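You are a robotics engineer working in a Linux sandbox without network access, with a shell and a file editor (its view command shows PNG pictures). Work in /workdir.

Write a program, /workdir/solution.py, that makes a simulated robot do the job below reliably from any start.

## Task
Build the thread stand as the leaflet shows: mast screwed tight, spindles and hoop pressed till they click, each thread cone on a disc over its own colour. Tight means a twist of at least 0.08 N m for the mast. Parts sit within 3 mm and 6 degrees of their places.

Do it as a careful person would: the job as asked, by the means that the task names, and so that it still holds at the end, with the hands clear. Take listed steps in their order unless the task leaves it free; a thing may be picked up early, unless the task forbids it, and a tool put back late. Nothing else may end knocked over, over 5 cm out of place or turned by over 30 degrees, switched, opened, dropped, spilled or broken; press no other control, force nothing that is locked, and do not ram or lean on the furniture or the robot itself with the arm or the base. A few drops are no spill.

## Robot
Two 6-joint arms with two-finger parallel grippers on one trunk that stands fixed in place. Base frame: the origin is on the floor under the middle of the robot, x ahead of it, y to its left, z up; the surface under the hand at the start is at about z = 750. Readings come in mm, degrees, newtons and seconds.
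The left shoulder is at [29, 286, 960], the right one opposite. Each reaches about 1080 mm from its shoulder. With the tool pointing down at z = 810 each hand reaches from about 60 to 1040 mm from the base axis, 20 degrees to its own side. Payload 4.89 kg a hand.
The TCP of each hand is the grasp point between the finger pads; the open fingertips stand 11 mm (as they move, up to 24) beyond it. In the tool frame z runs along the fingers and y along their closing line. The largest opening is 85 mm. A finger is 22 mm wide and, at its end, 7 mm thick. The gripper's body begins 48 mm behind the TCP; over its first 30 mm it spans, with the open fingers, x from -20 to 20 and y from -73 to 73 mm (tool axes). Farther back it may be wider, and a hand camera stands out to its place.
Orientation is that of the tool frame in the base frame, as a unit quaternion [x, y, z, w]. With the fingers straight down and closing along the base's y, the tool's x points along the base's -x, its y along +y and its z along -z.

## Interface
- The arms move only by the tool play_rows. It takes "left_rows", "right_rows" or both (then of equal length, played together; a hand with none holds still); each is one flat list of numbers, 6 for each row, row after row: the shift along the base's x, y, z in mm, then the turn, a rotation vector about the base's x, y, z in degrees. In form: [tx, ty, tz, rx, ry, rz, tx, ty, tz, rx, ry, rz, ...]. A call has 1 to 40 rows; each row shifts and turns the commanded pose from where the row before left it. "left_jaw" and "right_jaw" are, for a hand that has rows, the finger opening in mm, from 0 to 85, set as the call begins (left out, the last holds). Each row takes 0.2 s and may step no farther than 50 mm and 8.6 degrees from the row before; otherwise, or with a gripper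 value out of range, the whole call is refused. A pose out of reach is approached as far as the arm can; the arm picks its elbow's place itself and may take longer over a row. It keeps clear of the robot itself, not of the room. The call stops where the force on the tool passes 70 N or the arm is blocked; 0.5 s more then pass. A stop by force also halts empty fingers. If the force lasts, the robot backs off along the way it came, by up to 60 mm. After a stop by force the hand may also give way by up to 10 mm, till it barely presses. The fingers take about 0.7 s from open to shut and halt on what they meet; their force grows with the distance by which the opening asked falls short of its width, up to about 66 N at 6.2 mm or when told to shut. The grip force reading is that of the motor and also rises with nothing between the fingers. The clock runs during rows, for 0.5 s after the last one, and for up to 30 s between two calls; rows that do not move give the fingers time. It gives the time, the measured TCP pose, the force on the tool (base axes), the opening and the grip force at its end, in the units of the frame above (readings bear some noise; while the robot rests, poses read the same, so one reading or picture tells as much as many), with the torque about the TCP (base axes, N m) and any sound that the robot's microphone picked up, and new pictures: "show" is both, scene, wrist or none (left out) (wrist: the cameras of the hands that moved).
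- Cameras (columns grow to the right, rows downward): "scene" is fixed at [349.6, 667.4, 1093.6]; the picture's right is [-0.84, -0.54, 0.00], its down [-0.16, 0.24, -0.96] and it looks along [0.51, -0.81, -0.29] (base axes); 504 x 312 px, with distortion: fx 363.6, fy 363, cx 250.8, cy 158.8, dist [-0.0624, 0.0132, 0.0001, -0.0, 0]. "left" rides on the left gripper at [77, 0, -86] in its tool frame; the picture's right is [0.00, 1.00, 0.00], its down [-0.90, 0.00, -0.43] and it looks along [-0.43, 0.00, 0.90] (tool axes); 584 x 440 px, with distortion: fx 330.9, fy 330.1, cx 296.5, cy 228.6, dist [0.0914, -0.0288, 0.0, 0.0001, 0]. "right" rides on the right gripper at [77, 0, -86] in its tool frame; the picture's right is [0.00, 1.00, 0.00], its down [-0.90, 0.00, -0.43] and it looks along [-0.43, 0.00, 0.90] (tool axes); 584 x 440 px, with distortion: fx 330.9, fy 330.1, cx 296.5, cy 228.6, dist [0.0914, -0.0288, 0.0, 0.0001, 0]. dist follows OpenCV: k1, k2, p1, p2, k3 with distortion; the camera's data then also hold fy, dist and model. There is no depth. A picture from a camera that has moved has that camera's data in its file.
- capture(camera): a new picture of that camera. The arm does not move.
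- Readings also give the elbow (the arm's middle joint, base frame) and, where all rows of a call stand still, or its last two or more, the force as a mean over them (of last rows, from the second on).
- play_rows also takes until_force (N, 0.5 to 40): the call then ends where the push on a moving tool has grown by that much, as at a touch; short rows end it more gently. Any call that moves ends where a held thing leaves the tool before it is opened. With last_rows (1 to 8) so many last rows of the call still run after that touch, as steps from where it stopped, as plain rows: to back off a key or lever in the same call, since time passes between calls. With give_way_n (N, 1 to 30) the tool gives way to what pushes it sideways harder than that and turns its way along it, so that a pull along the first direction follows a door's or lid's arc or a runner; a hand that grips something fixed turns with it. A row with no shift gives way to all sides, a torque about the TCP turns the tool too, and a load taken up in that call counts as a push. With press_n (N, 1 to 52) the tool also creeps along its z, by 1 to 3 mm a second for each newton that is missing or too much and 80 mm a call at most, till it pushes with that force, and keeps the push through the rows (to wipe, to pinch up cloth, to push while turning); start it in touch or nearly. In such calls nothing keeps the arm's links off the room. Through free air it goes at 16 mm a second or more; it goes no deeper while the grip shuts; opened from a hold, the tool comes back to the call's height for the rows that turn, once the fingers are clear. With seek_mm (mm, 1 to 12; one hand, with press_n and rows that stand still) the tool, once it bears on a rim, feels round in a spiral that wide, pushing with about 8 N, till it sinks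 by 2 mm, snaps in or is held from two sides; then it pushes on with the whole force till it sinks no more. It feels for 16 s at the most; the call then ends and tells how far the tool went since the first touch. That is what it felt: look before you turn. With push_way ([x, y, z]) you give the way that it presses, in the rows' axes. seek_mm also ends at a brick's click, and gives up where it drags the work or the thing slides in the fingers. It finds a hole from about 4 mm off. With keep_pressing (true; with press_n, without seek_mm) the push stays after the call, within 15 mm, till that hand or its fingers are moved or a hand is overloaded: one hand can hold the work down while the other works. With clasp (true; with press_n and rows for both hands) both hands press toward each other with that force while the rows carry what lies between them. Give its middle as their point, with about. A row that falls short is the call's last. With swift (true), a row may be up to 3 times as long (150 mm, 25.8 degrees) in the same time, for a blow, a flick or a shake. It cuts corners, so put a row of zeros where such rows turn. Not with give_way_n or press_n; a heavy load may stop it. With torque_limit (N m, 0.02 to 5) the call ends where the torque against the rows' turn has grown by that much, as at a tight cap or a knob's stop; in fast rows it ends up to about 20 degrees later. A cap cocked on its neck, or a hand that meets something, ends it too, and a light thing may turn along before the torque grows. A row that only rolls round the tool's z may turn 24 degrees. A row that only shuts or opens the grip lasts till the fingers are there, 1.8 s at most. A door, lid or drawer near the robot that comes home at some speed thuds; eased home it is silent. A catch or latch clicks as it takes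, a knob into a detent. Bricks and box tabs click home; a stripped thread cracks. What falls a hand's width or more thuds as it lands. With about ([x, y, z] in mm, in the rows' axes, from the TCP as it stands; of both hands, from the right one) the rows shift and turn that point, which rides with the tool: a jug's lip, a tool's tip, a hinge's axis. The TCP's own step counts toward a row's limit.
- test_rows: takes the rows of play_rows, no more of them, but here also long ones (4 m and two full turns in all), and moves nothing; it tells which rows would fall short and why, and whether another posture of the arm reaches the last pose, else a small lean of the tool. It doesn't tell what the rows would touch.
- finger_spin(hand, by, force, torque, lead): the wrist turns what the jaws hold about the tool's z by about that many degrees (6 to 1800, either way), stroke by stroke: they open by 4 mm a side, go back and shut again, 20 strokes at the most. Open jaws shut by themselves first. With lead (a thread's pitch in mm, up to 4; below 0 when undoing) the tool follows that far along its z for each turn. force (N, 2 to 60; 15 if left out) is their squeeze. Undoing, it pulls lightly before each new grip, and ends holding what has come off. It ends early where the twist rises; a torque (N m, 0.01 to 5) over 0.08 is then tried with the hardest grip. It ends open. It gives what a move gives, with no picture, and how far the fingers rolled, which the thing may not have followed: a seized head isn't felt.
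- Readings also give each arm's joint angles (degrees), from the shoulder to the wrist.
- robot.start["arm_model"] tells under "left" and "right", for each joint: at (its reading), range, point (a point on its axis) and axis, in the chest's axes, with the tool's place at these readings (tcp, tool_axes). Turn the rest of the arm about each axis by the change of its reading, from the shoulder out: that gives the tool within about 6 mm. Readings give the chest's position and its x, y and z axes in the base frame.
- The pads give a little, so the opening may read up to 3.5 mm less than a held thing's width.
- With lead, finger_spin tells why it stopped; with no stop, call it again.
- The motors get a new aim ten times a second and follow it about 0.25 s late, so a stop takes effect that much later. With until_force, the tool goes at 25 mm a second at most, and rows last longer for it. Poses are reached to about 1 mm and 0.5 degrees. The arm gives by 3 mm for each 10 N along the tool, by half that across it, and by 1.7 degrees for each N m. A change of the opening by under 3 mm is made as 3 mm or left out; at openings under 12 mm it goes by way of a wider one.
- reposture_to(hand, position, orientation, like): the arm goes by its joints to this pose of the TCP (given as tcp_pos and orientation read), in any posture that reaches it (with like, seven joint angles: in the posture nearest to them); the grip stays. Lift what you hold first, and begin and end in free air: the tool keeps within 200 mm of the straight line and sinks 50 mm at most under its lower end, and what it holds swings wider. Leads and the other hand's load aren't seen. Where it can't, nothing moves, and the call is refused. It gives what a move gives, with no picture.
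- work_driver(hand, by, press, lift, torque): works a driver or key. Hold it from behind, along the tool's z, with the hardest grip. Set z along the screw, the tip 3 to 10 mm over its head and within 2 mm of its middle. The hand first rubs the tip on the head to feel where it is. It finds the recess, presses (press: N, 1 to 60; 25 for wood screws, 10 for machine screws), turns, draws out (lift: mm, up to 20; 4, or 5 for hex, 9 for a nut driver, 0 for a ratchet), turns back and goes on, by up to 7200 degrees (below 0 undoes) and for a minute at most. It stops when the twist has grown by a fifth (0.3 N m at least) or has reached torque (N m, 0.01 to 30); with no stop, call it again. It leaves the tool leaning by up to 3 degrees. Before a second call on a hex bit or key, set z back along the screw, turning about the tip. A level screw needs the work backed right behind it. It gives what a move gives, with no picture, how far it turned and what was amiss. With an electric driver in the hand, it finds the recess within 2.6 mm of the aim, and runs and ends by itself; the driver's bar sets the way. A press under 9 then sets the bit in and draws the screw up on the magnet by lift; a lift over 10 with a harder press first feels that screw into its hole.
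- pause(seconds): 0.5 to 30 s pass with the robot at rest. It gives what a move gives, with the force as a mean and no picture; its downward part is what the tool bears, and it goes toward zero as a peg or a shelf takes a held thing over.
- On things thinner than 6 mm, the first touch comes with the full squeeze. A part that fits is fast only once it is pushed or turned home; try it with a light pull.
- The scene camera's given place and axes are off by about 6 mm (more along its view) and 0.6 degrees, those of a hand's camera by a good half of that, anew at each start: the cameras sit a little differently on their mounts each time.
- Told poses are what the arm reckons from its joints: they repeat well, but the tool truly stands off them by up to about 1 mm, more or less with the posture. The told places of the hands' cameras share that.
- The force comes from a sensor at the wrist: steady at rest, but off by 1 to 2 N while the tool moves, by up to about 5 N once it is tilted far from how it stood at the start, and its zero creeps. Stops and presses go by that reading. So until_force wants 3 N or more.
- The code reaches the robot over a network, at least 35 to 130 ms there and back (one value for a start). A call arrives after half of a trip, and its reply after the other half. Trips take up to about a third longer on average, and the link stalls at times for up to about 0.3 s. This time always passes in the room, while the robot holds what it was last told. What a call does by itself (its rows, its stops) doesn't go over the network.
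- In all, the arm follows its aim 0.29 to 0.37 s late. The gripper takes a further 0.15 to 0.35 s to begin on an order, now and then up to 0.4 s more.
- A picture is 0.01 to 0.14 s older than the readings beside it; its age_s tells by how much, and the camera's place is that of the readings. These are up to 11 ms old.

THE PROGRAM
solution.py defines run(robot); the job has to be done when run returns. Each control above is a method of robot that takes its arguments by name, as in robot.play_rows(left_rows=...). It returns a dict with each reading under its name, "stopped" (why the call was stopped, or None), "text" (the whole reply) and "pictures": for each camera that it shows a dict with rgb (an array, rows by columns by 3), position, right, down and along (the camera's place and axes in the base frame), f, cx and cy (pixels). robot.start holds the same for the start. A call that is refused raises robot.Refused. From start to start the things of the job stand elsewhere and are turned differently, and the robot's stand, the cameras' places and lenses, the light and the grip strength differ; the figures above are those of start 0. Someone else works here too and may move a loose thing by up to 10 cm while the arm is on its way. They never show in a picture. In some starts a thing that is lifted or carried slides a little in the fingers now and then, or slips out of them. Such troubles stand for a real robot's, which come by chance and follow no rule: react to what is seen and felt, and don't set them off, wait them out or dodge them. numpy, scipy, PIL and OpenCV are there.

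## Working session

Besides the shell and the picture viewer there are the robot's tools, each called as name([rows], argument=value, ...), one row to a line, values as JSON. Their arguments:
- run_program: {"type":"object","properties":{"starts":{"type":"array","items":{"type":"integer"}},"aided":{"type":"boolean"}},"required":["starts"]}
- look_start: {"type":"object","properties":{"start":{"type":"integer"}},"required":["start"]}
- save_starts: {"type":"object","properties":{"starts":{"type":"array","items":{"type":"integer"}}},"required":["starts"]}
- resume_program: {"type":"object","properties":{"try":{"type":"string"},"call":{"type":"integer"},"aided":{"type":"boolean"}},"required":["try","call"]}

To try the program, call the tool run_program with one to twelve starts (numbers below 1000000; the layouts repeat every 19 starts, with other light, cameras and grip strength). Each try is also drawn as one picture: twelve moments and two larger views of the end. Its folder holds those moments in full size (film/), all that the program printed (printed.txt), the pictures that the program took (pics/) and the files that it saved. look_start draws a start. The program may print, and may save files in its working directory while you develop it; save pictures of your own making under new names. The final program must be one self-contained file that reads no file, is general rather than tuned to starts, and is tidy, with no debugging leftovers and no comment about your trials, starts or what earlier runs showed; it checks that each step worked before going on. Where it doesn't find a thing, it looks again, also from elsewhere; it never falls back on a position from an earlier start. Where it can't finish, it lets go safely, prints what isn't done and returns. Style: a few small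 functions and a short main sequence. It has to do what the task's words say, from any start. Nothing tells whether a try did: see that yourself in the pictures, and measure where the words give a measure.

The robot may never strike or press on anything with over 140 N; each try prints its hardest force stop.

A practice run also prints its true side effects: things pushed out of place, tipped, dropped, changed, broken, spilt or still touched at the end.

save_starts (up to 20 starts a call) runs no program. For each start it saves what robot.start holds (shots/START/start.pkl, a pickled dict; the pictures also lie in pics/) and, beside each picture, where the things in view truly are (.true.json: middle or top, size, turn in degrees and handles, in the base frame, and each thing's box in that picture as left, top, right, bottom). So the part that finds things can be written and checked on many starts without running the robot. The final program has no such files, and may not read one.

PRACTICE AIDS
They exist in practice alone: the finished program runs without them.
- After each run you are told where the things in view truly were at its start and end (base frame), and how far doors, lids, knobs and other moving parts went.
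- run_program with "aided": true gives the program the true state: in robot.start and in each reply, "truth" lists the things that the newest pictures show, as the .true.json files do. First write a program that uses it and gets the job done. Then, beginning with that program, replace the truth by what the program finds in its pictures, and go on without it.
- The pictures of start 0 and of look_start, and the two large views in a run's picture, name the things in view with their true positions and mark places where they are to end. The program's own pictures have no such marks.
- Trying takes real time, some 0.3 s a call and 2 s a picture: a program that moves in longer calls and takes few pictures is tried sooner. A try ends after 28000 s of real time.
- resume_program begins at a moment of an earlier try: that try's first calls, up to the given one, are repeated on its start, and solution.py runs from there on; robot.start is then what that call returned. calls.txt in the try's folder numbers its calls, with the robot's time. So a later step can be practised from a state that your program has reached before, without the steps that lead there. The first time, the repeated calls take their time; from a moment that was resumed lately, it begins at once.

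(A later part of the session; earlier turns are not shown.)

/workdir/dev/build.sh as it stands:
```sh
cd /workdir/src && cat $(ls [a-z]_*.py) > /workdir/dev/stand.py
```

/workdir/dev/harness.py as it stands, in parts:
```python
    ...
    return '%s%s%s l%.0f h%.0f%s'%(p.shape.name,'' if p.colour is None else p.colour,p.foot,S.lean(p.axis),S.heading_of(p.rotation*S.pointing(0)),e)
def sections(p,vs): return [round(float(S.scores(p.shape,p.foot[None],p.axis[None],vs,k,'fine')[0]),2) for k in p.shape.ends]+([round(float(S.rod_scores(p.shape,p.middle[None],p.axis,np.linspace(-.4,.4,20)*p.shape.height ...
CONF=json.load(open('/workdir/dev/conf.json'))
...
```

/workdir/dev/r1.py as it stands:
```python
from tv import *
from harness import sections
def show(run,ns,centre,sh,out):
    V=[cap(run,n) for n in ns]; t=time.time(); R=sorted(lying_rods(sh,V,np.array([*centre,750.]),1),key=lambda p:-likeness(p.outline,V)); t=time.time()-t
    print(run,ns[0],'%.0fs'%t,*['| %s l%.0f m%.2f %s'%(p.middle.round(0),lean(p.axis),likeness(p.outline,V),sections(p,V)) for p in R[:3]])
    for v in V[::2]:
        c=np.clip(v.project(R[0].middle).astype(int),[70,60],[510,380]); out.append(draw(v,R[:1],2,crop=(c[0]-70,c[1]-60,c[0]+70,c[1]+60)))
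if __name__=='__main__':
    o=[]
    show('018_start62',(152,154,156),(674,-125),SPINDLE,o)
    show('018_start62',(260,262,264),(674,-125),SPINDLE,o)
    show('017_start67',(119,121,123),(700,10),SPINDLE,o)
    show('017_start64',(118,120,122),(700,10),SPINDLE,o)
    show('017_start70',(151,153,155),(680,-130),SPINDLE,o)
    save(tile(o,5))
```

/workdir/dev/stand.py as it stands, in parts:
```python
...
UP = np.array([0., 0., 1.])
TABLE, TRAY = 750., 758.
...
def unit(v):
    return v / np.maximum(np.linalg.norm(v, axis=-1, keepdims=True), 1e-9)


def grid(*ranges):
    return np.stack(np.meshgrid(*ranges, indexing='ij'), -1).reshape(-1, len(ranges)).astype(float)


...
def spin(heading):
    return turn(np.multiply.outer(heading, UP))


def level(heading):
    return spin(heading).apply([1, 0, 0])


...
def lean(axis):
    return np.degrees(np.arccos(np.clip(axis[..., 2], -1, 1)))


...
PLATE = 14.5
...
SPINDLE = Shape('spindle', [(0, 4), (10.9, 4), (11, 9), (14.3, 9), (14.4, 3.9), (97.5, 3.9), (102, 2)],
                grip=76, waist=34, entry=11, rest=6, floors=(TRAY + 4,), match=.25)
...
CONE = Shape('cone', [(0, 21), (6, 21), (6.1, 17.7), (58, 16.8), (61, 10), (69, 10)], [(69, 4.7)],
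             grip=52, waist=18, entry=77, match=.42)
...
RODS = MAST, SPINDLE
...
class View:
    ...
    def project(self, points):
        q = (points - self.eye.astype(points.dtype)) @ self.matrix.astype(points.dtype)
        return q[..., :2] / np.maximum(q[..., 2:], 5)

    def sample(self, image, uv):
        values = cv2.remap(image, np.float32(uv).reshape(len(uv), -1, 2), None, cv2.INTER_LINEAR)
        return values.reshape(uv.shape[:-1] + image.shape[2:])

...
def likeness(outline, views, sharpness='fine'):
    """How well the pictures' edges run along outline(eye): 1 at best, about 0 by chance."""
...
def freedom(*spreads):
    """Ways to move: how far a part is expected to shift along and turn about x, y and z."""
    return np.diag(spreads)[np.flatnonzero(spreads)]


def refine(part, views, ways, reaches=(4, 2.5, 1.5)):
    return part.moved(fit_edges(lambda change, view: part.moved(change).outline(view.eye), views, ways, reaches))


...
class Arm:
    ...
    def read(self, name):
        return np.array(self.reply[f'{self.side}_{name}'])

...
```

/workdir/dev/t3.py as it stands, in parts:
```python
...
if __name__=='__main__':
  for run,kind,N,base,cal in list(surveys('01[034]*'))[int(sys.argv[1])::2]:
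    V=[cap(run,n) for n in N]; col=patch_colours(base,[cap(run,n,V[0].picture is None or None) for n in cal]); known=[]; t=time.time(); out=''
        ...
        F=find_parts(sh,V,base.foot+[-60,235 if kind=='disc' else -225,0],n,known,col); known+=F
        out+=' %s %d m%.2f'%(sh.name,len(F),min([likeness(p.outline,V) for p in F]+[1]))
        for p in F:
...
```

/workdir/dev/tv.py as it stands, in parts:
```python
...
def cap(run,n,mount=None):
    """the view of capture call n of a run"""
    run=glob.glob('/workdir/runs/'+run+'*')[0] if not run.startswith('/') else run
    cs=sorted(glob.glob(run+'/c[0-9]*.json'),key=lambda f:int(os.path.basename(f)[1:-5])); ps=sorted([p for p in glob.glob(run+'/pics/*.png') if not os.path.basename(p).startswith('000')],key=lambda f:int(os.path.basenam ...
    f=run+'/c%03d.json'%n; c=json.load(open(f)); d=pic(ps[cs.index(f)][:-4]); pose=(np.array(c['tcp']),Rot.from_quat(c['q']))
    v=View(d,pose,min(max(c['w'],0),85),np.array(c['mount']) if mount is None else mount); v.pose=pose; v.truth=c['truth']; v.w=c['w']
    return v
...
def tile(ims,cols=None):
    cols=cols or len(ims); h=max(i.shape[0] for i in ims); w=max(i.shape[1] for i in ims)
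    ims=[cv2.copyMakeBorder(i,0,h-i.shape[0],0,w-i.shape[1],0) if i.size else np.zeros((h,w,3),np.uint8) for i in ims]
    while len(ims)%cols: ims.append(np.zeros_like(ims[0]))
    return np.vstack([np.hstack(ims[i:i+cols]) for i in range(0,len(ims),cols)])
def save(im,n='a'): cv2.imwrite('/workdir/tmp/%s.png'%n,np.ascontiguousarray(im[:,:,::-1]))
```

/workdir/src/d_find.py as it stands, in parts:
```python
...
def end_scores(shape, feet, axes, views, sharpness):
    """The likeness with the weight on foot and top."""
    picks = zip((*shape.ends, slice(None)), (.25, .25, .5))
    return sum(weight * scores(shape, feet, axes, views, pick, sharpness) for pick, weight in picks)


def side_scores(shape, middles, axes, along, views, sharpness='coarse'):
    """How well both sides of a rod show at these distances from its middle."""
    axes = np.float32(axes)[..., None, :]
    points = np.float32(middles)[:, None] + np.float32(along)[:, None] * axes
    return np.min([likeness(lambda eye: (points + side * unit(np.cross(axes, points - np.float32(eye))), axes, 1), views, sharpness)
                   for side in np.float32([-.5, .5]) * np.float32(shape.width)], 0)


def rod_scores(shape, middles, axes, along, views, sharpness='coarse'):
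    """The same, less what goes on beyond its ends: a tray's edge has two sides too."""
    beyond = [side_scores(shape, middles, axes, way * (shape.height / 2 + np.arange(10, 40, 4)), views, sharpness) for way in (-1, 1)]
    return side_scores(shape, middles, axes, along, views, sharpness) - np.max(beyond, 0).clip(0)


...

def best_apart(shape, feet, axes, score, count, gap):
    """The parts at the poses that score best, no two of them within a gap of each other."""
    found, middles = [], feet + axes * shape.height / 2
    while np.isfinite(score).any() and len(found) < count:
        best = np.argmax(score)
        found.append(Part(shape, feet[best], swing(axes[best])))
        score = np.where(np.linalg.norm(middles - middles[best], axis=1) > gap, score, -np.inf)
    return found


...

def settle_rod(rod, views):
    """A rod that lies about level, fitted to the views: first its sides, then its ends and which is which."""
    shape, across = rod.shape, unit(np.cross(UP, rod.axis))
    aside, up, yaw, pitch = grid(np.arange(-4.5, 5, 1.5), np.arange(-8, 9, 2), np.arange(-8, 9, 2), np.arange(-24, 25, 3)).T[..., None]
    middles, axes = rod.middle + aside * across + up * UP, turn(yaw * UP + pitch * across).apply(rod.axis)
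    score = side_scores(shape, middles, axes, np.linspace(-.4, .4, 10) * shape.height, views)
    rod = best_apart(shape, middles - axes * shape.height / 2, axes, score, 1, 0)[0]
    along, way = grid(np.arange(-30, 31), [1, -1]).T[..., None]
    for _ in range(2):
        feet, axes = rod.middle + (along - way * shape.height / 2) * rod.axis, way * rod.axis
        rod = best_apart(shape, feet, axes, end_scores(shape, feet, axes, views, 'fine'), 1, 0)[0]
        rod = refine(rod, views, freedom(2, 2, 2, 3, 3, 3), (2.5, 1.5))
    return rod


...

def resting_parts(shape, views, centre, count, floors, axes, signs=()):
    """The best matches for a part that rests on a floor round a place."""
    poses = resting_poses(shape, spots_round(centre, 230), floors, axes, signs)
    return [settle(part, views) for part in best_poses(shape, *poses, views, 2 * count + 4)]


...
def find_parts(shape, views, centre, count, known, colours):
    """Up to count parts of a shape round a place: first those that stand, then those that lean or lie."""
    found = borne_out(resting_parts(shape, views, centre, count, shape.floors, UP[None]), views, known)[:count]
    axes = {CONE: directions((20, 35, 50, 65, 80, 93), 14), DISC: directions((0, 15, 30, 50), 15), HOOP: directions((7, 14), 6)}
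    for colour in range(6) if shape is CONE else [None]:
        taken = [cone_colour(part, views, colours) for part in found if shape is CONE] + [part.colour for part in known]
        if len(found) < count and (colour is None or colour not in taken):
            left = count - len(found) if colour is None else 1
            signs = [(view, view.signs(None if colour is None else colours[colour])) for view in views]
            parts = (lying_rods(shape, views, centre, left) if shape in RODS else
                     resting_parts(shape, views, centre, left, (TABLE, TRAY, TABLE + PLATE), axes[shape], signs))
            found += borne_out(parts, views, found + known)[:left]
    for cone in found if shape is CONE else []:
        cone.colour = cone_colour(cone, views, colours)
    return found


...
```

View /workdir/tmp/a.png

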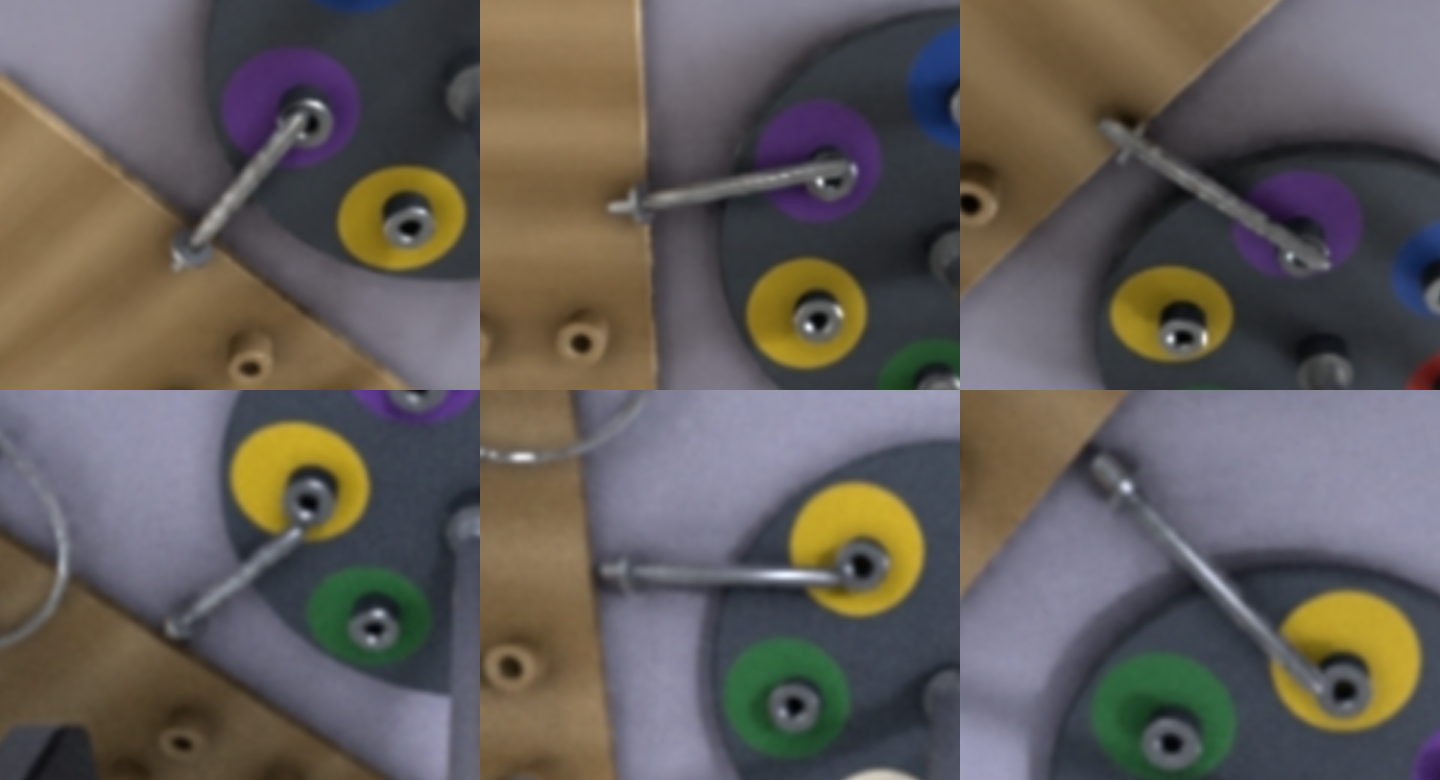

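```bash
cd /workdir; python3 - <<'E'
import re
p='src/d_find.py'; s=open(p).read()
a=s.index('def settle_rod'); b=s.index('def resting_parts')
new='''def varied(middles, axes, *ranges):
    """The poses of lying rods, each shifted along, aside and up and turned by a yaw and a pitch in all these ways."""
    along, aside, up, yaw, pitch = grid(*ranges).T[..., None, None]
    across = unit(np.cross(UP, axes))
    turned = unit(axes + np.tan(np.radians(yaw)) * across + np.tan(np.radians(pitch)) * np.cross(axes, across))
    return (middles + along * turned + aside * across + up * UP).reshape(-1, 3), turned.reshape(-1, 3)


def best_lines(shape, middles, axes, span, views, count):
    """Those of the poses at which a rod's sides show best over a span and its ends are not under the table."""
    able = np.flatnonzero(middles[:, 2] - np.abs(axes[:, 2]) * span / 2 > TABLE)
    able = able[np.argsort(-side_scores(shape, middles[able], axes[able], np.arange(-span / 2, span / 2 + 1, 10), views))[:count]]
    return middles[able], axes[able]


def settle_rod(rod, views):
    """A rod that lies about level, fitted to the views: first its sides, then its ends and which is which."""
    shape, steps = rod.shape, np.arange(-3, 4)
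    poses = varied(rod.middle[None], rod.axis[None], [0], steps, steps * 1.5, steps * 1.5, steps * 2)
    (middle,), (axis,) = best_lines(shape, *poses, .8 * shape.height, views, 1)
    along, way = grid(np.arange(-30, 31), [1, -1]).T[..., None]
    for _ in range(2):
        feet, axes = middle + (along - way * shape.height / 2) * axis, way * axis
        rod = best_apart(shape, feet, axes, end_scores(shape, feet, axes, views, 'fine'), 1, 0)[0]
        rod = refine(rod, views, freedom(2, 2, 2, 3, 3, 3), (2.5, 1.5))
        middle, axis = rod.middle, rod.axis
    return rod


def lying_rods(shape, views, centre, count):
    """The best matches for a rod that lies or leans on something round a place: short level pieces, drawn out to length."""
    spots = grid(np.arange(-220, 221, 15), np.arange(-220, 221, 2), TABLE + shape.width / 2 + np.arange(0, 37, 6))
    spots, poses = spots[np.hypot(*spots[:, :2].T) < 220], []
    for heading in np.arange(0., 180, 6):
        pieces = best_lines(shape, spin(heading).apply(spots) + centre * [1, 1, 0], np.tile(level(heading), (len(spots), 1)), 20, views, 150)
        poses.append(best_lines(shape, *varied(*pieces, [-12, 0, 12], [0], [0], [-3, 0, 3], np.arange(-30, 31, 5)), .7 * shape.height, views, 400))
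    middles, axes = map(np.vstack, zip(*poses))
    score = rod_scores(shape, middles, axes, np.linspace(-.35, .35, 14) * shape.height, views)
    return [settle_rod(rod, views) for rod in best_apart(shape, middles - axes * shape.height / 2, axes, score, 2 * count + 6, 30)]


'''
open(p,'w').write(s[:a]+new+s[b:])
E
sh dev/build.sh; dev/py dev/r1.py
```

```text
Traceback (most recent call last):
  File "/workdir/dev/r1.py", line 10, in <module>
    show('018_start62',(152,154,156),(674,-125),SPINDLE,o)
    ~~~~^^^^^^^^^^^^^^^^^^^^^^^^^^^^^^^^^^^^^^^^^^^^^^^^^^
  File "/workdir/dev/r1.py", line 4, in show
    V=[cap(run,n) for n in ns]; t=time.time(); R=sorted(lying_rods(sh,V,np.array([*centre,750.]),1),key=lambda p:-likeness(p.outline,V)); t=time.time()-t
                                                        ~~~~~~~~~~^^^^^^^^^^^^^^^^^^^^^^^^^^^^^^^^^
  File "/workdir/dev/stand.py", line 503, in lying_rods
    pieces = best_lines(shape, spin(heading).apply(spots) + centre * [1, 1, 0], np.tile(level(heading), (len(spots), 1)), 20, views, 150)
  File "/workdir/dev/stand.py", line 480, in best_lines
    able = able[np.argsort(-side_scores(shape, middles[able], axes[able], np.arange(-span / 2, span / 2 + 1, 10), views))[:count]]
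                            ~~~~~~~~~~~^^^^^^^^^^^^^^^^^^^^^^^^^^^^^^^^^^^^^^^^^^^^^^^^^^^^^^^^^^^^^^^^^^^^^^^^^^^^^^^^^
  File "/workdir/dev/stand.py", line 352, in side_scores
    return np.min([likeness(lambda eye: (points + side * unit(np.cross(axes, points - np.float32(eye))), axes, 1), views, sharpness)
                   ~~~~~~~~^^^^^^^^^^^^^^^^^^^^^^^^^^^^^^^^^^^^^^^^^^^^^^^^^^^^^^^^^^^^^^^^^^^^^^^^^^^^^^^^^^^^^^^^^^^^^^^^^^^^^^^^^
  File "/workdir/dev/stand.py", line 277, in likeness
    grain, free = view.sample(getattr(view, sharpness), uv), view.sample(view.free, uv)
                  ~~~~~~~~~~~^^^^^^^^^^^^^^^^^^^^^^^^^^^^^^
  File "/workdir/dev/stand.py", line 243, in sample
    values = cv2.remap(image, np.float32(uv).reshape(len(uv), -1, 2), None, cv2.INTER_LINEAR)
cv2.error: OpenCV(4.12.0) /io/opencv/modules/imgproc/src/imgwarp.cpp:1713: error: (-215:Assertion failed) dst.cols < SHRT_MAX && dst.rows < SHRT_MAX && src.cols < SHRT_MAX && src.rows < SHRT_MAX in function 'remap'
```

View /workdir/tmp/a.png

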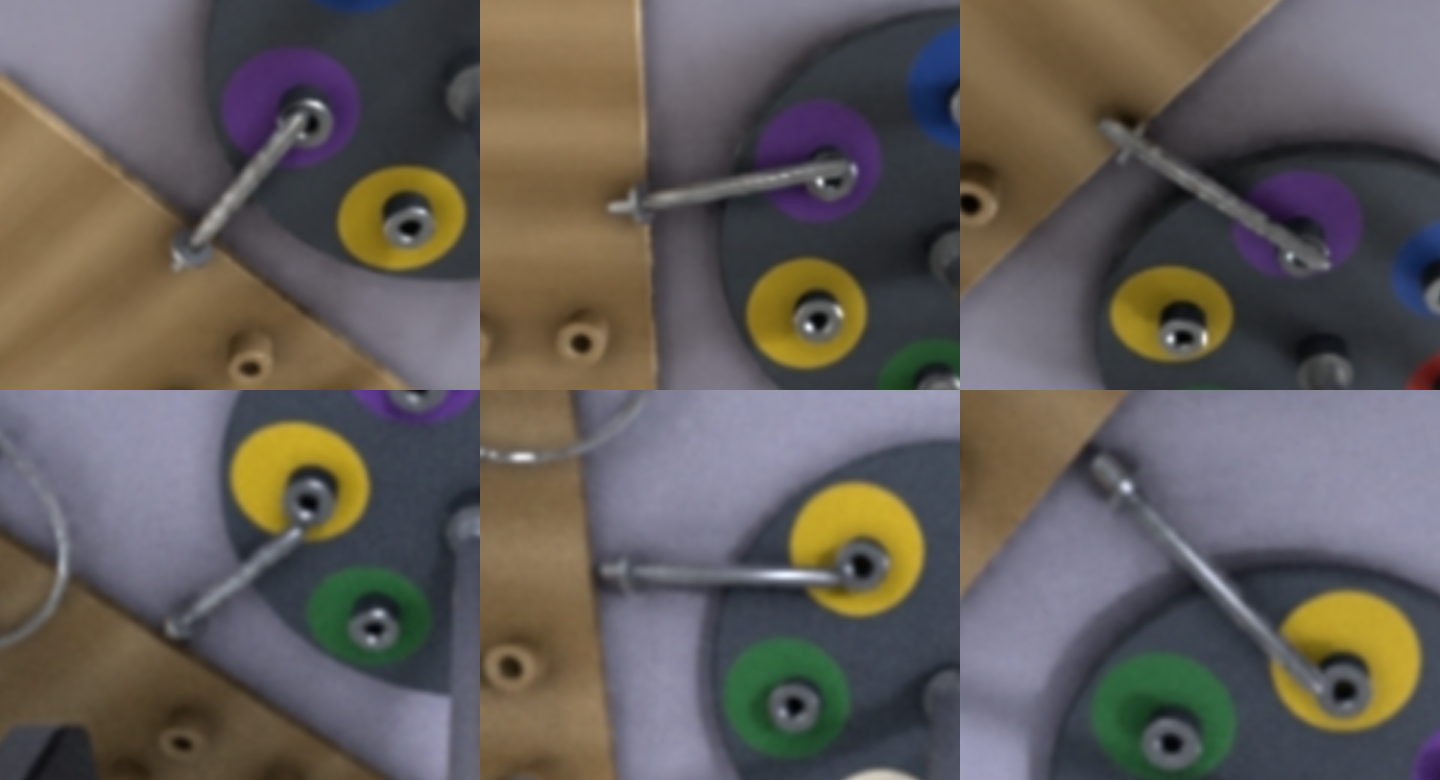

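```bash
cd /workdir; python3 - <<'E'
p='src/c_see.py'; s=open(p).read()
s=s.replace('''        values = cv2.remap(image, np.float32(uv).reshape(len(uv), -1, 2), None, cv2.INTER_LINEAR)
        return values.reshape(uv.shape[:-1] + image.shape[2:])
''','''        count, depth = uv.size // 2, image.shape[2:]
        values = cv2.remap(image, np.resize(np.float32(uv), (count // 256 + 1, 256, 2)), None, cv2.INTER_LINEAR)
        return values.reshape(-1, *depth)[:count].reshape(uv.shape[:-1] + depth)
''')
open(p,'w').write(s)
E
sh dev/build.sh; dev/py dev/r1.py
```

```text
018_start62 152 18s | [646.0  95.0 761.0] l95 m0.32 [0.29, -0.4, -0.1] | [ 644.0 -168.0  756.0] l88 m0.27 [-0.3, 0.29, 0.58] | [ 595.0 -197.0  760.0] l89 m0.22 [0.03, -0.54, -0.08]
018_start62 260 17s | [ 696.0 -133.0  767.0] l79 m0.46 [0.15, 0.04, 0.8] | [649.0  98.0 757.0] l87 m0.28 [0.34, -0.56, 0.03] | [ 869.0 -164.0  756.0] l95 m0.25 [-0.09, 0.2, 0.19]
017_start67 119 19s | [703.0 148.0 758.0] l89 m0.35 [0.26, -0.44, -0.01] | [702.0  20.0 789.0] l107 m0.29 [0.25, -0.2, -0.1] | [664.0 186.0 757.0] l77 m0.23 [-0.12, -0.18, -0.07]
017_start64 118 20s | [612.0 149.0 753.0] l90 m0.30 [-0.61, 0.4, -0.05] | [682.0 -62.0 763.0] l62 m0.27 [-0.02, 0.11, 0.57] | [710.0 128.0 779.0] l78 m0.25 [0.19, -0.25, 0.26]
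017_start70 151 20s | [651.0  46.0 756.0] l89 m0.37 [0.22, -0.4, 0.04] | [649.0  46.0 757.0] l89 m0.36 [0.24, -0.39, -0.01] | [ 714.0 -207.0  759.0] l83 m0.27 [-0.18, 0.33, 0.32]
```

View /workdir/tmp/a.png

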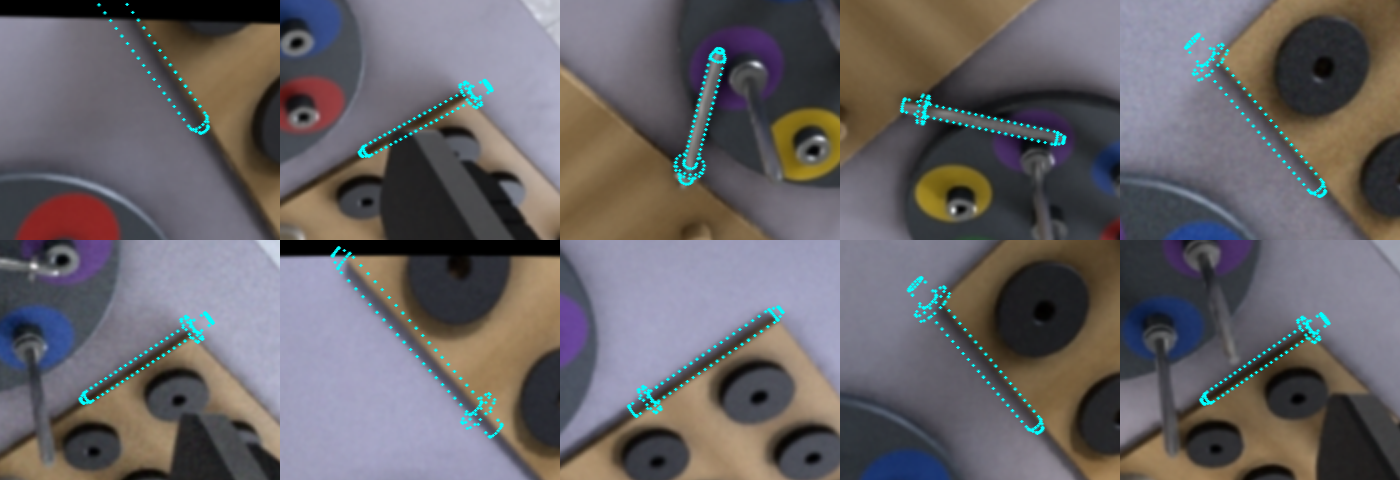

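```bash
cd /workdir; cat > dev/r3.py <<'E'
from tv import *
def ridge(shape, middles, axes, along, views, per=False):
    axes = np.float32(axes)[..., None, :]
    points = np.float32(middles)[:, None] + np.float32(along)[:, None] * axes
    total = weight = 0; P=[]
    for view in views:
        uv = view.project(points)
        side = view.project(points + unit(np.cross(axes, points - np.float32(view.eye))) * np.float32(shape.width / 2)) - uv
        out = side + 2 * unit(side)
        left, right, *body = (view.sample(view.image, uv + step) for step in (-out, out, -.6 * side, 0, .6 * side))
        d = lambda a, b: np.sqrt(((a - b) ** 2).sum(-1))
        contrast, step = sum(d(c, (left + right) / 2) for c in body) / 3, d(left, right)
        free = view.sample(view.free, uv)
        s=free * (contrast - K*step) / (contrast + K*step + N0)
        total += s.sum(-1); P.append(s.mean(-1))
        weight += (.3 + .7 * free).sum(-1)
    return np.array(P).T if per else total / weight
K,N0=.7,10
def lines(shape, middles, axes, span, views, count):
    able = np.flatnonzero(middles[:, 2] - np.abs(axes[:, 2]) * span / 2 > TABLE)
    s=ridge(shape, middles[able], axes[able], np.arange(-span / 2, span / 2 + 1, 10), views); k=np.argsort(-s)[:count]
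    return middles[able[k]], axes[able[k]]
def cands(shape,views,centre):
    spots = grid(np.arange(-220, 221, 15), np.arange(-220, 221, 3), TABLE + shape.width / 2 + np.arange(0, 37, 6))
    spots, poses = spots[np.hypot(*spots[:, :2].T) < 220], []
    for heading in np.arange(0., 180, 9):
        pieces = lines(shape, spin(heading).apply(spots) + centre * [1, 1, 0], np.tile(level(heading), (len(spots), 1)), 20, views, 100)
        poses.append(lines(shape, *varied(*pieces, [-12, 0, 12], [0], [0], [-3, 0, 3], np.arange(-30, 31, 5)), .7 * shape.height, views, 400))
    middles, axes = map(np.vstack, zip(*poses)); al=np.linspace(-.35, .35, 14) * shape.height
    s1=ridge(shape, middles, axes, al, views); s2=side_scores(shape,middles,axes,al,views)
    R=best_apart(shape, middles - axes * shape.height / 2, axes, s1+.5*s2, 5, 30)
    return [(p,ridge(shape,p.middle[None],p.axis,al,views)[0],side_scores(shape,p.middle[None],p.axis,al,views)[0]) for p in R]
CASES=[('018_start62',(152,154,156),(674,-125)),('018_start62',(260,262,264),(674,-125)),('017_start67',(119,121,123),(700,10)),('017_start64',(118,120,122),(700,10)),('017_start70',(151,153,155),(680,-130))]
if __name__=='__main__':
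  for run,ns,c in CASES:
    V=[cap(run,n) for n in ns]; t=time.time(); R=cands(SPINDLE,V,np.array([*c,750.]))
    print(run,ns[0],'%.0fs'%(time.time()-t),[(t['centre'],t['tilt']) for t in V[1].truth if t['name']=='spindle' and t['tilt']>20])
    print('   ',*['| %s l%.0f r%.2f s%.2f'%(p.middle.round(0).astype(int),lean(p.axis),a,b) for p,a,b in R])
E
dev/py dev/r3.py
```

```text
018_start62 152 8s [([695.0, -136.0, 775.0], 78)]
    | [ 690 -135  784] l60 r0.63 s0.65 | [ 700 -128  755] l95 r0.46 s0.54 | [ 652 -314  767] l65 r0.44 s0.33 | [ 703 -159  764] l70 r0.34 s0.41 | [ 687 -105  784] l60 r0.39 s0.28
018_start62 260 8s [([697.0, -135.0, 768.0], 83)]
    | [ 692 -128  768] l80 r0.60 s0.75 | [ 709 -153  768] l80 r0.48 s0.39 | [ 651 -313  769] l75 r0.45 s0.37 | [ 677 -122  796] l60 r0.40 s0.44 | [ 688 -343  772] l60 r0.40 s0.30
017_start67 119 7s [([720.0, -2.0, 775.0], 99)]
    | [724  -7 780] l80 r0.68 s0.63 | [704  16 788] l70 r0.53 s0.43 | [ 728 -181  763] l75 r0.46 s0.38 | [ 753 -205  778] l60 r0.45 s0.31 | [745 -28 771] l65 r0.35 s0.50
017_start64 118 7s [([678.0, -65.0, 768.0], 75)]
    | [679 -60 772] l60 r0.45 s0.60 | [693 147 755] l95 r0.25 s0.81 | [648 147 759] l85 r0.24 s0.74 | [672 -40 796] l60 r0.36 s0.42 | [682 -87 754] l90 r0.38 s0.38
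017_start70 151 6s []
    | [ 704 -209  767] l115 r0.47 s0.54 | [ 700 -266  766] l65 r0.39 s0.50 | [757  47 758] l100 r0.27 s0.67 | [ 655 -239  760] l100 r0.32 s0.40 | [ 680 -309  766] l65 r0.34 s0.33
```

```bash
cd /workdir; python3 - <<'E'
p='src/d_find.py'; s=open(p).read()
a=s.index('def side_scores'); b=s.index('def best_apart')
s=s[:a]+'''def rod_sides(shape, middles, axes, span, eye):
    """Points along a span of each of many rods, their axes there, and the ways from there to a side as seen from eye."""
    axes = np.float32(axes)[:, None]
    points = np.float32(middles)[:, None] + np.arange(-span / 2, span / 2 + 1, 8, np.float32)[:, None] * axes
    return points, axes, unit(np.cross(axes, points - np.float32(eye))) * np.float32(shape.width / 2)


def ridge_scores(shape, middles, axes, span, views):
    """How much rods differ from what lies on their two sides, and how alike that is: unlike a tray's edge."""
    total = weight = 0
    for view in views:
        points, _, sides = rod_sides(shape, middles, axes, span, view.eye)
        uv = view.project(points)
        side = view.project(points + sides) - uv
        clear, free = side + 2 * unit(side), view.sample(view.free, uv)
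        left, right, *body = (view.sample(view.image, uv + step) for step in (-clear, clear, -.6 * side, 0, .6 * side))
        contrast = sum(np.linalg.norm(colour - (left + right) / 2, axis=-1) for colour in body) / 3
        step = .7 * np.linalg.norm(left - right, axis=-1)
        total += (free * (contrast - step) / (contrast + step + 10)).sum(-1)
        weight += (.3 + .7 * free).sum(-1)
    return total / weight


def rod_scores(shape, middles, axes, span, views):
    """The same together with how well both sides show as edges."""
    def side(way, eye):
        points, tangents, sides = rod_sides(shape, middles, axes, span, eye)
        return points + way * sides, tangents, 1

    edges = np.minimum(*(likeness(lambda eye: side(way, eye), views, 'coarse') for way in (-1, 1)))
    return ridge_scores(shape, middles, axes, span, views) + edges / 2


def stands_out(part, views):
    return part.shape not in RODS or ridge_scores(part.shape, [part.middle], [part.axis], .7 * part.shape.height, views)[0] > .2


'''+s[b:]
a=s.index('def best_lines'); b=s.index('def resting_parts')
s=s[:a]+'''def best_lines(score, shape, middles, axes, span, views, count):
    """The poses at which a span of rod scores best and is not under the table."""
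    able = np.flatnonzero(middles[:, 2] - np.abs(axes[:, 2]) * span / 2 > TABLE)
    able = able[np.argsort(-score(shape, middles[able], axes[able], span, views))[:count]]
    return middles[able], axes[able]


def settle_rod(rod, views):
    """A rod that lies about level, fitted to the views: first its sides, then its ends and which is which."""
    shape, line, steps = rod.shape, (rod.middle[None], rod.axis[None]), np.arange(-4, 5)
    for size in (1, .3):
        poses = varied(*line, [-12, 0, 12], steps * 2 * size, steps * 4 * size, steps * 3 * size, steps * 6 * size)
        line = best_lines(rod_scores, shape, *poses, .7 * shape.height, views, 1)
    (middle,), (axis,), (along, way) = *line, grid(np.arange(-40, 41), [1, -1]).T[..., None]
    for _ in range(2):
        feet, axes = middle + (along - way * shape.height / 2) * axis, way * axis
        rod = best_apart(shape, feet, axes, end_scores(shape, feet, axes, views, 'fine'), 1, 0)[0]
        rod = refine(rod, views, freedom(2, 2, 2, 3, 3, 3), (2.5, 1.5))
        middle, axis = rod.middle, rod.axis
    return rod


def lying_rods(shape, views, centre):
    """Rough matches for a rod that lies or leans on something round a place: short level pieces, drawn out to length."""
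    spots = grid(np.arange(-220, 221, 15), np.arange(-220, 221, 3), TABLE + shape.width / 2 + np.arange(0, 37, 6))
    spots, span, poses = spots[np.hypot(*spots[:, :2].T) < 220], .7 * shape.height, []
    for heading in np.arange(0., 180, 9):
        pieces = spin(heading).apply(spots) + centre * [1, 1, 0], np.tile(level(heading), (len(spots), 1))
        pieces = best_lines(ridge_scores, shape, *pieces, 16, views, 100)
        poses.append(best_lines(ridge_scores, shape, *varied(*pieces, [-12, 0, 12], [0], [0], [-3, 0, 3], np.arange(-25, 26, 5)), span, views, 400))
    middles, axes = map(np.vstack, zip(*poses))
    score = rod_scores(shape, middles, axes, span, views)
    return best_apart(shape, middles - axes * shape.height / 2, axes, np.where(score > .6, score, -np.inf), 4, shape.height / 2)


'''+s[b:]
s=s.replace('''    for colour in range(6) if shape is CONE else [None]:''','''    for colour in range(6) if shape is CONE else [None] * (shape in axes):''')
s=s.replace('''            parts = (lying_rods(shape, views, centre, left) if shape in RODS else
                     resting_parts(shape, views, centre, left, (TABLE, TRAY, TABLE + PLATE), axes[shape], signs))
''','''            parts = resting_parts(shape, views, centre, left, (TABLE, TRAY, TABLE + PLATE), axes[shape], signs)
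''')
open(p,'w').write(s)
p='dev/harness.py'; s=open(p).read()
s=s.replace("S.rod_scores(p.shape,p.middle[None],p.axis,np.linspace(-.4,.4,20)*p.shape.height,vs,'fine')","S.ridge_scores(p.shape,[p.middle],[p.axis],.7*p.shape.height,vs)")
open(p,'w').write(s)
p='dev/r1.py'; s=open(p).read()
s=s.replace("R=sorted(lying_rods(sh,V,np.array([*centre,750.]),1),key=lambda p:-likeness(p.outline,V))","R=[settle_rod(p,V) for p in lying_rods(sh,V,np.array([*centre,750.]))]")
open(p,'w').write(s)
p='dev/t3.py'; s=open(p).read()
s=s.replace("out+=' %s %d m%.2f'%(sh.name,len(F),min([likeness(p.outline,V) for p in F]+[1]))","out+=' %s %d m%.2f'%(sh.name,len(F),min([likeness(p.outline,V) for p in F]+[1]))+(' r%.2f'%min([ridge_scores(sh,[p.middle],[p.axis],.7*sh.height,V)[0] for p in F]+[1]) if sh in RODS else '')")
s=s.replace("'01[034]*'","os.environ.get('RUNS','01[034]*')")
open(p,'w').write(s)
E
sh dev/build.sh; (RUNS='01[03478]*' dev/py dev/t3.py 0 mast spindle > tmp/t30.txt &  dev/py dev/r1.py;  RUNS='01[03478]*' dev/py dev/t3.py 1 mast spindle; wait); cat tmp/t30.txt
```

```text
018_start62 152 7s | [ 698.0 -146.0  770.0] l48 m0.25 [0.07, 0.06, 0.63]
018_start62 260 11s | [ 696.0 -134.0  767.0] l83 m0.51 [0.25, 0.03, 0.62] | [ 653.0 -314.0  770.0] l110 m0.15 [0.0, 0.09, 0.46]
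017_start67 119 9s | [721.0  -2.0 777.0] l101 m0.42 [0.02, 0.25, 0.62] | [ 744.0 -191.0  757.0] l71 m0.10 [0.04, -0.09, 0.37]
017_start64 118 8s | [679.0 -51.0 773.0] l57 m0.27 [-0.07, 0.24, 0.45] | [717.0 148.0 755.0] l90 m0.20 [-0.16, -0.69, 0.27]
017_start70 151 8s | [ 723.0 -198.0  757.0] l71 m0.26 [0.02, -0.03, 0.3] | [ 704.0 -271.0  759.0] l74 m0.21 [-0.07, 0.26, 0.34]
start19 0  mast 1 m0.44 r0.55 spindle 6 m0.44 r0.22 9s
start22 3  mast 1 m0.48 r0.57 spindle 6 m0.36 r0.26 10s
start25 6  mast 1 m0.45 r0.45 spindle 6 m0.41 r0.24 9s
start27 8  mast 1 m0.45 r0.43 spindle 6 m0.30 r0.27 11s
start28 9  mast 1 m0.42 r0.41 spindle 6 m0.35 r0.22 10s
start30 11  mast 1 m0.47 r0.38 spindle 6 m0.42 r0.31 10s
start39 1  mast 1 m0.49 r0.60 spindle 6 m0.38 r0.23 11s
start40 2  mast 1 m0.45 r0.50 spindle 6 m0.39 r0.29 10s
start41 3  mast 1 m0.43 r0.54 spindle 6 m0.34 r0.22 9s
start42 4  mast 1 m0.47 r0.57 spindle 6 m0.39 r0.35 10s
start43 5  mast 1 m0.40 r0.33 spindle 6 m0.33 r0.23 8s
start45 7  mast 1 m0.40 r0.60 spindle 6 m0.37 r0.21 [e[ 2.8 -1.5  0. ] l0 true0 m0.41] 9s
start47 9  mast 1 m0.41 r0.37 spindle 6 m0.39 r0.26 9s
start51 13  mast 1 m0.43 r0.44 spindle 6 m0.38 r0.25 10s
start58 1  mast 1 m0.49 r0.62 spindle 6 m0.39 r0.22 10s
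start59 2  mast 1 m0.44 r0.50 spindle 6 m0.42 r0.26 10s
start61 4  mast 1 m0.46 r0.56 spindle 6 m0.37 r0.35 11s
start64 7  mast 1 m0.48 r0.60 spindle 6 m0.45 r0.28 10s
start67 10  mast 1 m0.44 r0.55 spindle 6 m0.39 r0.22 10s
start70 13  mast 1 m0.44 r0.42 spindle 6 m0.40 r0.27 11s
start71 14  mast 1 m0.42 r0.34 spindle 6 m0.40 r0.22 9s
start73 16  mast 1 m0.39 r0.54 spindle 5 m0.36 r0.32 10s
start57 0  mast 1 m0.43 r0.54 spindle 6 m0.38 r0.20 11s
start60 3  mast 1 m0.50 r0.57 spindle 6 m0.40 r0.27 11s
start62 5  mast 1 m0.41 r0.28 spindle 6 m0.35 r0.27 12s
start63 6  mast 1 m0.44 r0.44 spindle 6 m0.38 r0.27 9s
start65 8  mast 1 m0.43 r0.45 spindle 6 m0.31 r0.26 10s
start66 9  mast 1 m0.46 r0.40 spindle 6 m0.41 r0.28 9s
```

View /workdir/tmp/a.png

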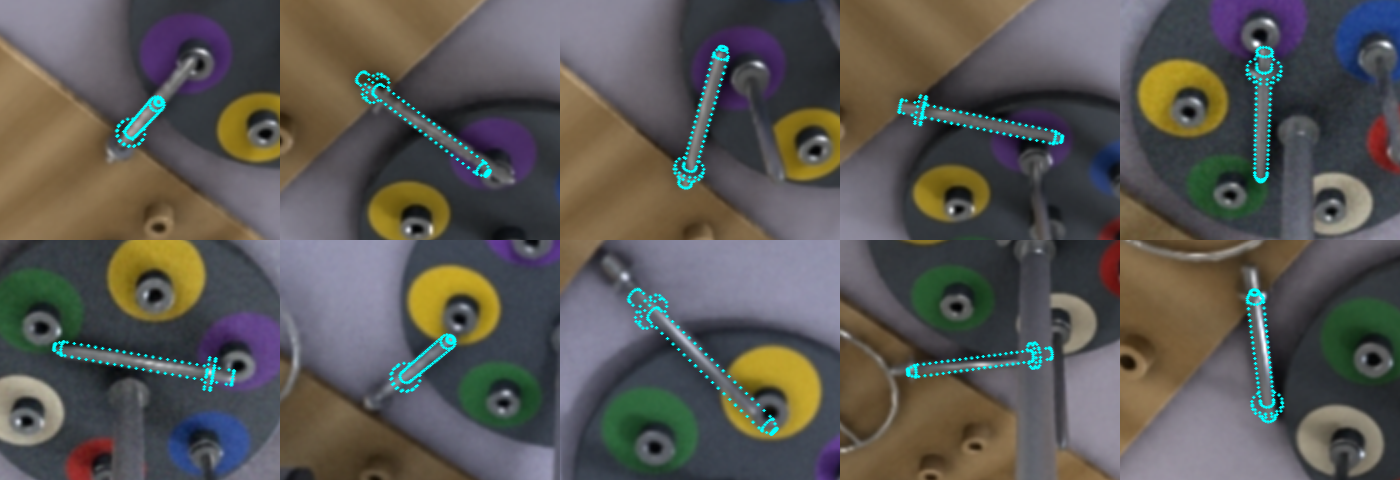

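```bash
cd /workdir; for d in runs/01[3-8]*; do echo "$(basename $d) $(grep -a PRINT $d/log.txt | sed 's/PRINT Trying again: //; s/the //g; s/ out of fingers//' | tr '\n' ' ' | cut -c1-170) | $(grep -ac 'lower True' $d/log.txt)"; done; grep -ah "left the tool\|no longer" runs/01[3-8]*/log.txt | cut -c1-220 | head -30
```

```text
013_start19 mast does not go on. there is no way to take mast. there is no way to take mast.  | 0
013_start22 mast does not go on. there is no way to take mast. there is no way to take mast.  | 0
013_start25 spindle does not go on. spindle is not where it was.  | 0
013_start27 mast does not go on. fingers met something on their way to mast. fingers met something on their way to mast.  | 0
013_start28 mast does not get tight.  | 0
013_start30 mast does not go on. fingers met something on their way to mast. mast slipped.  | 0
014_start39 fingers met something on their way to cone. fingers met something on their way to cone. fingers met something on their way to cone.  | 0
014_start40 mast does not go on. there is no way to take mast. there is no way to take mast.  | 0
014_start41 disc slipped. fingers met something on their way to cone. fingers met something on their way to cone. fingers met something on their way to cone.  | 0
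014_start42 fingers met something on their way to disc. fingers met something on their way to disc. fingers met something on their way to disc. disc is not where it was.  | 0
014_start43 disc is not where it was. fingers met something on their way to disc. disc is not where it was.  | 0
014_start45 mast is not where it was. mast is not where it was. fingers met something on their way to mast.  | 0
014_start47 spindle does not go on. spindle is not where it was. spindle is not where it was.  | 0
014_start51 cone is not where it was. fingers met something on their way to cone. fingers met something on their way to cone.  | 0
015_start40  | 
016_start47  | 
017_start58 disc is not to be seen on its spindle. disc slipped. disc has slid in fingers. disc has slid in fingers.  | 20
017_start59 spindle does not click. disc is not to be seen on its spindle. disc is not to be seen on its spindle. disc is not to be seen on its spindle. cone is not where it was. the | 20
017_start61 spindle slipped.  | 19
017_start64 spindle slipped. spindle does not click. disc has slid in fingers. cone slipped.  | 19
017_start67 spindle slipped. spindle does not click. spindle does not click. spindle does not click. spindle does not click. spindle does not click. spindle does not click. spindle d | 3
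017_start70 spindle slipped. disc is not to be seen on its spindle.  | 19
017_start71 spindle does not click. spindle has slid in fingers. hand met something on its way to disc.  | 20
017_start73 spindle does not click. disc is not where it was. disc is not where it was. disc is not where it was. disc is not where it was. disc slipped. disc is not to be seen on it | 12
018_start57  | 20
018_start60  | 20
018_start62 spindle slipped. fingers did not get hold of spindle.  | 20
018_start63  | 20
018_start65  | 20
018_start66 cone slipped.  | 20
  #113 t289 r play rows=18 [734.3  15.0 920.8] h-47 l1 F [-0.4  0.5  0.4] Mz 0.0 w 0.0 33.8 ['stopped in row 7 (right hand): the held thing left the tool; the commanded pose is now the measured one']
  #251 t717 l play rows=28 [ 701.3  104.0 1012.5] h30 l6 F [0.5 1.0 1.5] Mz 0.01 w 32.5 0.0 ['heard: thud', 'stopped in row 13 (left hand): the held thing left the tool; the commanded pose is now the measured one']
  #263 t765 l play rows=32 [613.7 326.6 950.3] h-35 l8 F [ 0.6 -0.1 -0.3] Mz 0.02 w 31.5 0.1 ['stopped in row 5 (left hand): the held thing left the tool; the commanded pose is now the measured one']
  #123 t499 r play rows=28 [678.9 119.4 895.5] h-111 l0 F [ 0.3 -0.3  3.7] Mz 0.0 w 0.0 39.5 ['stopped in row 27 (right hand): the held thing left the tool; the commanded pose is now the measured one']
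  #111 t463 r play rows=13 [685.4 -31.9 894.3] h28 l0 F [-0.3 -0.2  0.4] Mz 0.0 w 0.0 44.8 ['stopped in row 6 (right hand): the held thing left the tool; the commanded pose is now the measured one']
  #397 t1144 l play rows=5 [756.5 182.6 866.3] h-1 l0 F [ 0.2 -0.4 -0.7] Mz 0.0 w 23.6 0.1 ['stopped in row 5 (left hand): the held thing left the tool; the commanded pose is now the measured one']
  #112 t455 r play rows=22 [681.9  38.4 945.9] h112 l1 F [ 0.4 -0.4 -0.7] Mz 0.01 w 0.0 38.0 ['heard: thud', 'stopped in row 18 (right hand): the held thing left the tool; the commanded pose is now the measured one']
  #145 t542 r play rows=13 [ 701.2 -200.2  894.4] h-82 l0 F [ 0.5 -0.1  0.1] Mz 0.02 w 0.0 50.8 ['stopped in row 5 (right hand): the held thing left the tool; the commanded pose is now the measured one']
  #314 t1001 l play rows=5 [699.0 311.4 826.0] h92 l21 F [-0.1  0.3 -0.7] Mz 0.01 w 31.7 0.0 ['stopped in row 5 (left hand): the held thing left the tool; the commanded pose is now the measured one']
  #140 t499 r play rows=18 [ 673.8 -124.7  895.1] h-14 l0 F [ 0.5  0.3 -1.0] Mz 0.02 w 0.0 35.1 ['stopped in row 7 (right hand): the held thing left the tool; the commanded pose is now the measured one']
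  #311 t912 l play rows=5 [833.3 247.6 865.5] h4 l8 F [0.1 0.7 1.2] Mz -0.04 w 23.9 0.0 ['stopped in row 5 (left hand): the held thing left the tool; the commanded pose is now the measured one']grep: runs/015_start40/log.txt: No such file or directory
grep: runs/015_start40/log.txt: No such file or directory
grep: runs/016_start47/log.txt: No such file or directory
grep: runs/016_start47/log.txt: No such file or directory
```

```bash
cd /workdir; ls shots/0/pics; cat > dev/r4.py <<'E'
from tv import *
o=[cv2.imread('/workdir/shots/%d/pics/000_scene.png'%k)[:,:,::-1] for k in (0,2,4,5,7,9,11,13,16)]
save(tile(o,3))
E
dev/py dev/r4.py
```

```text
000_left.json
000_left.png
000_left.true.json
000_right.json
000_right.png
000_right.true.json
000_scene.json
000_scene.png
000_scene.true.json
```

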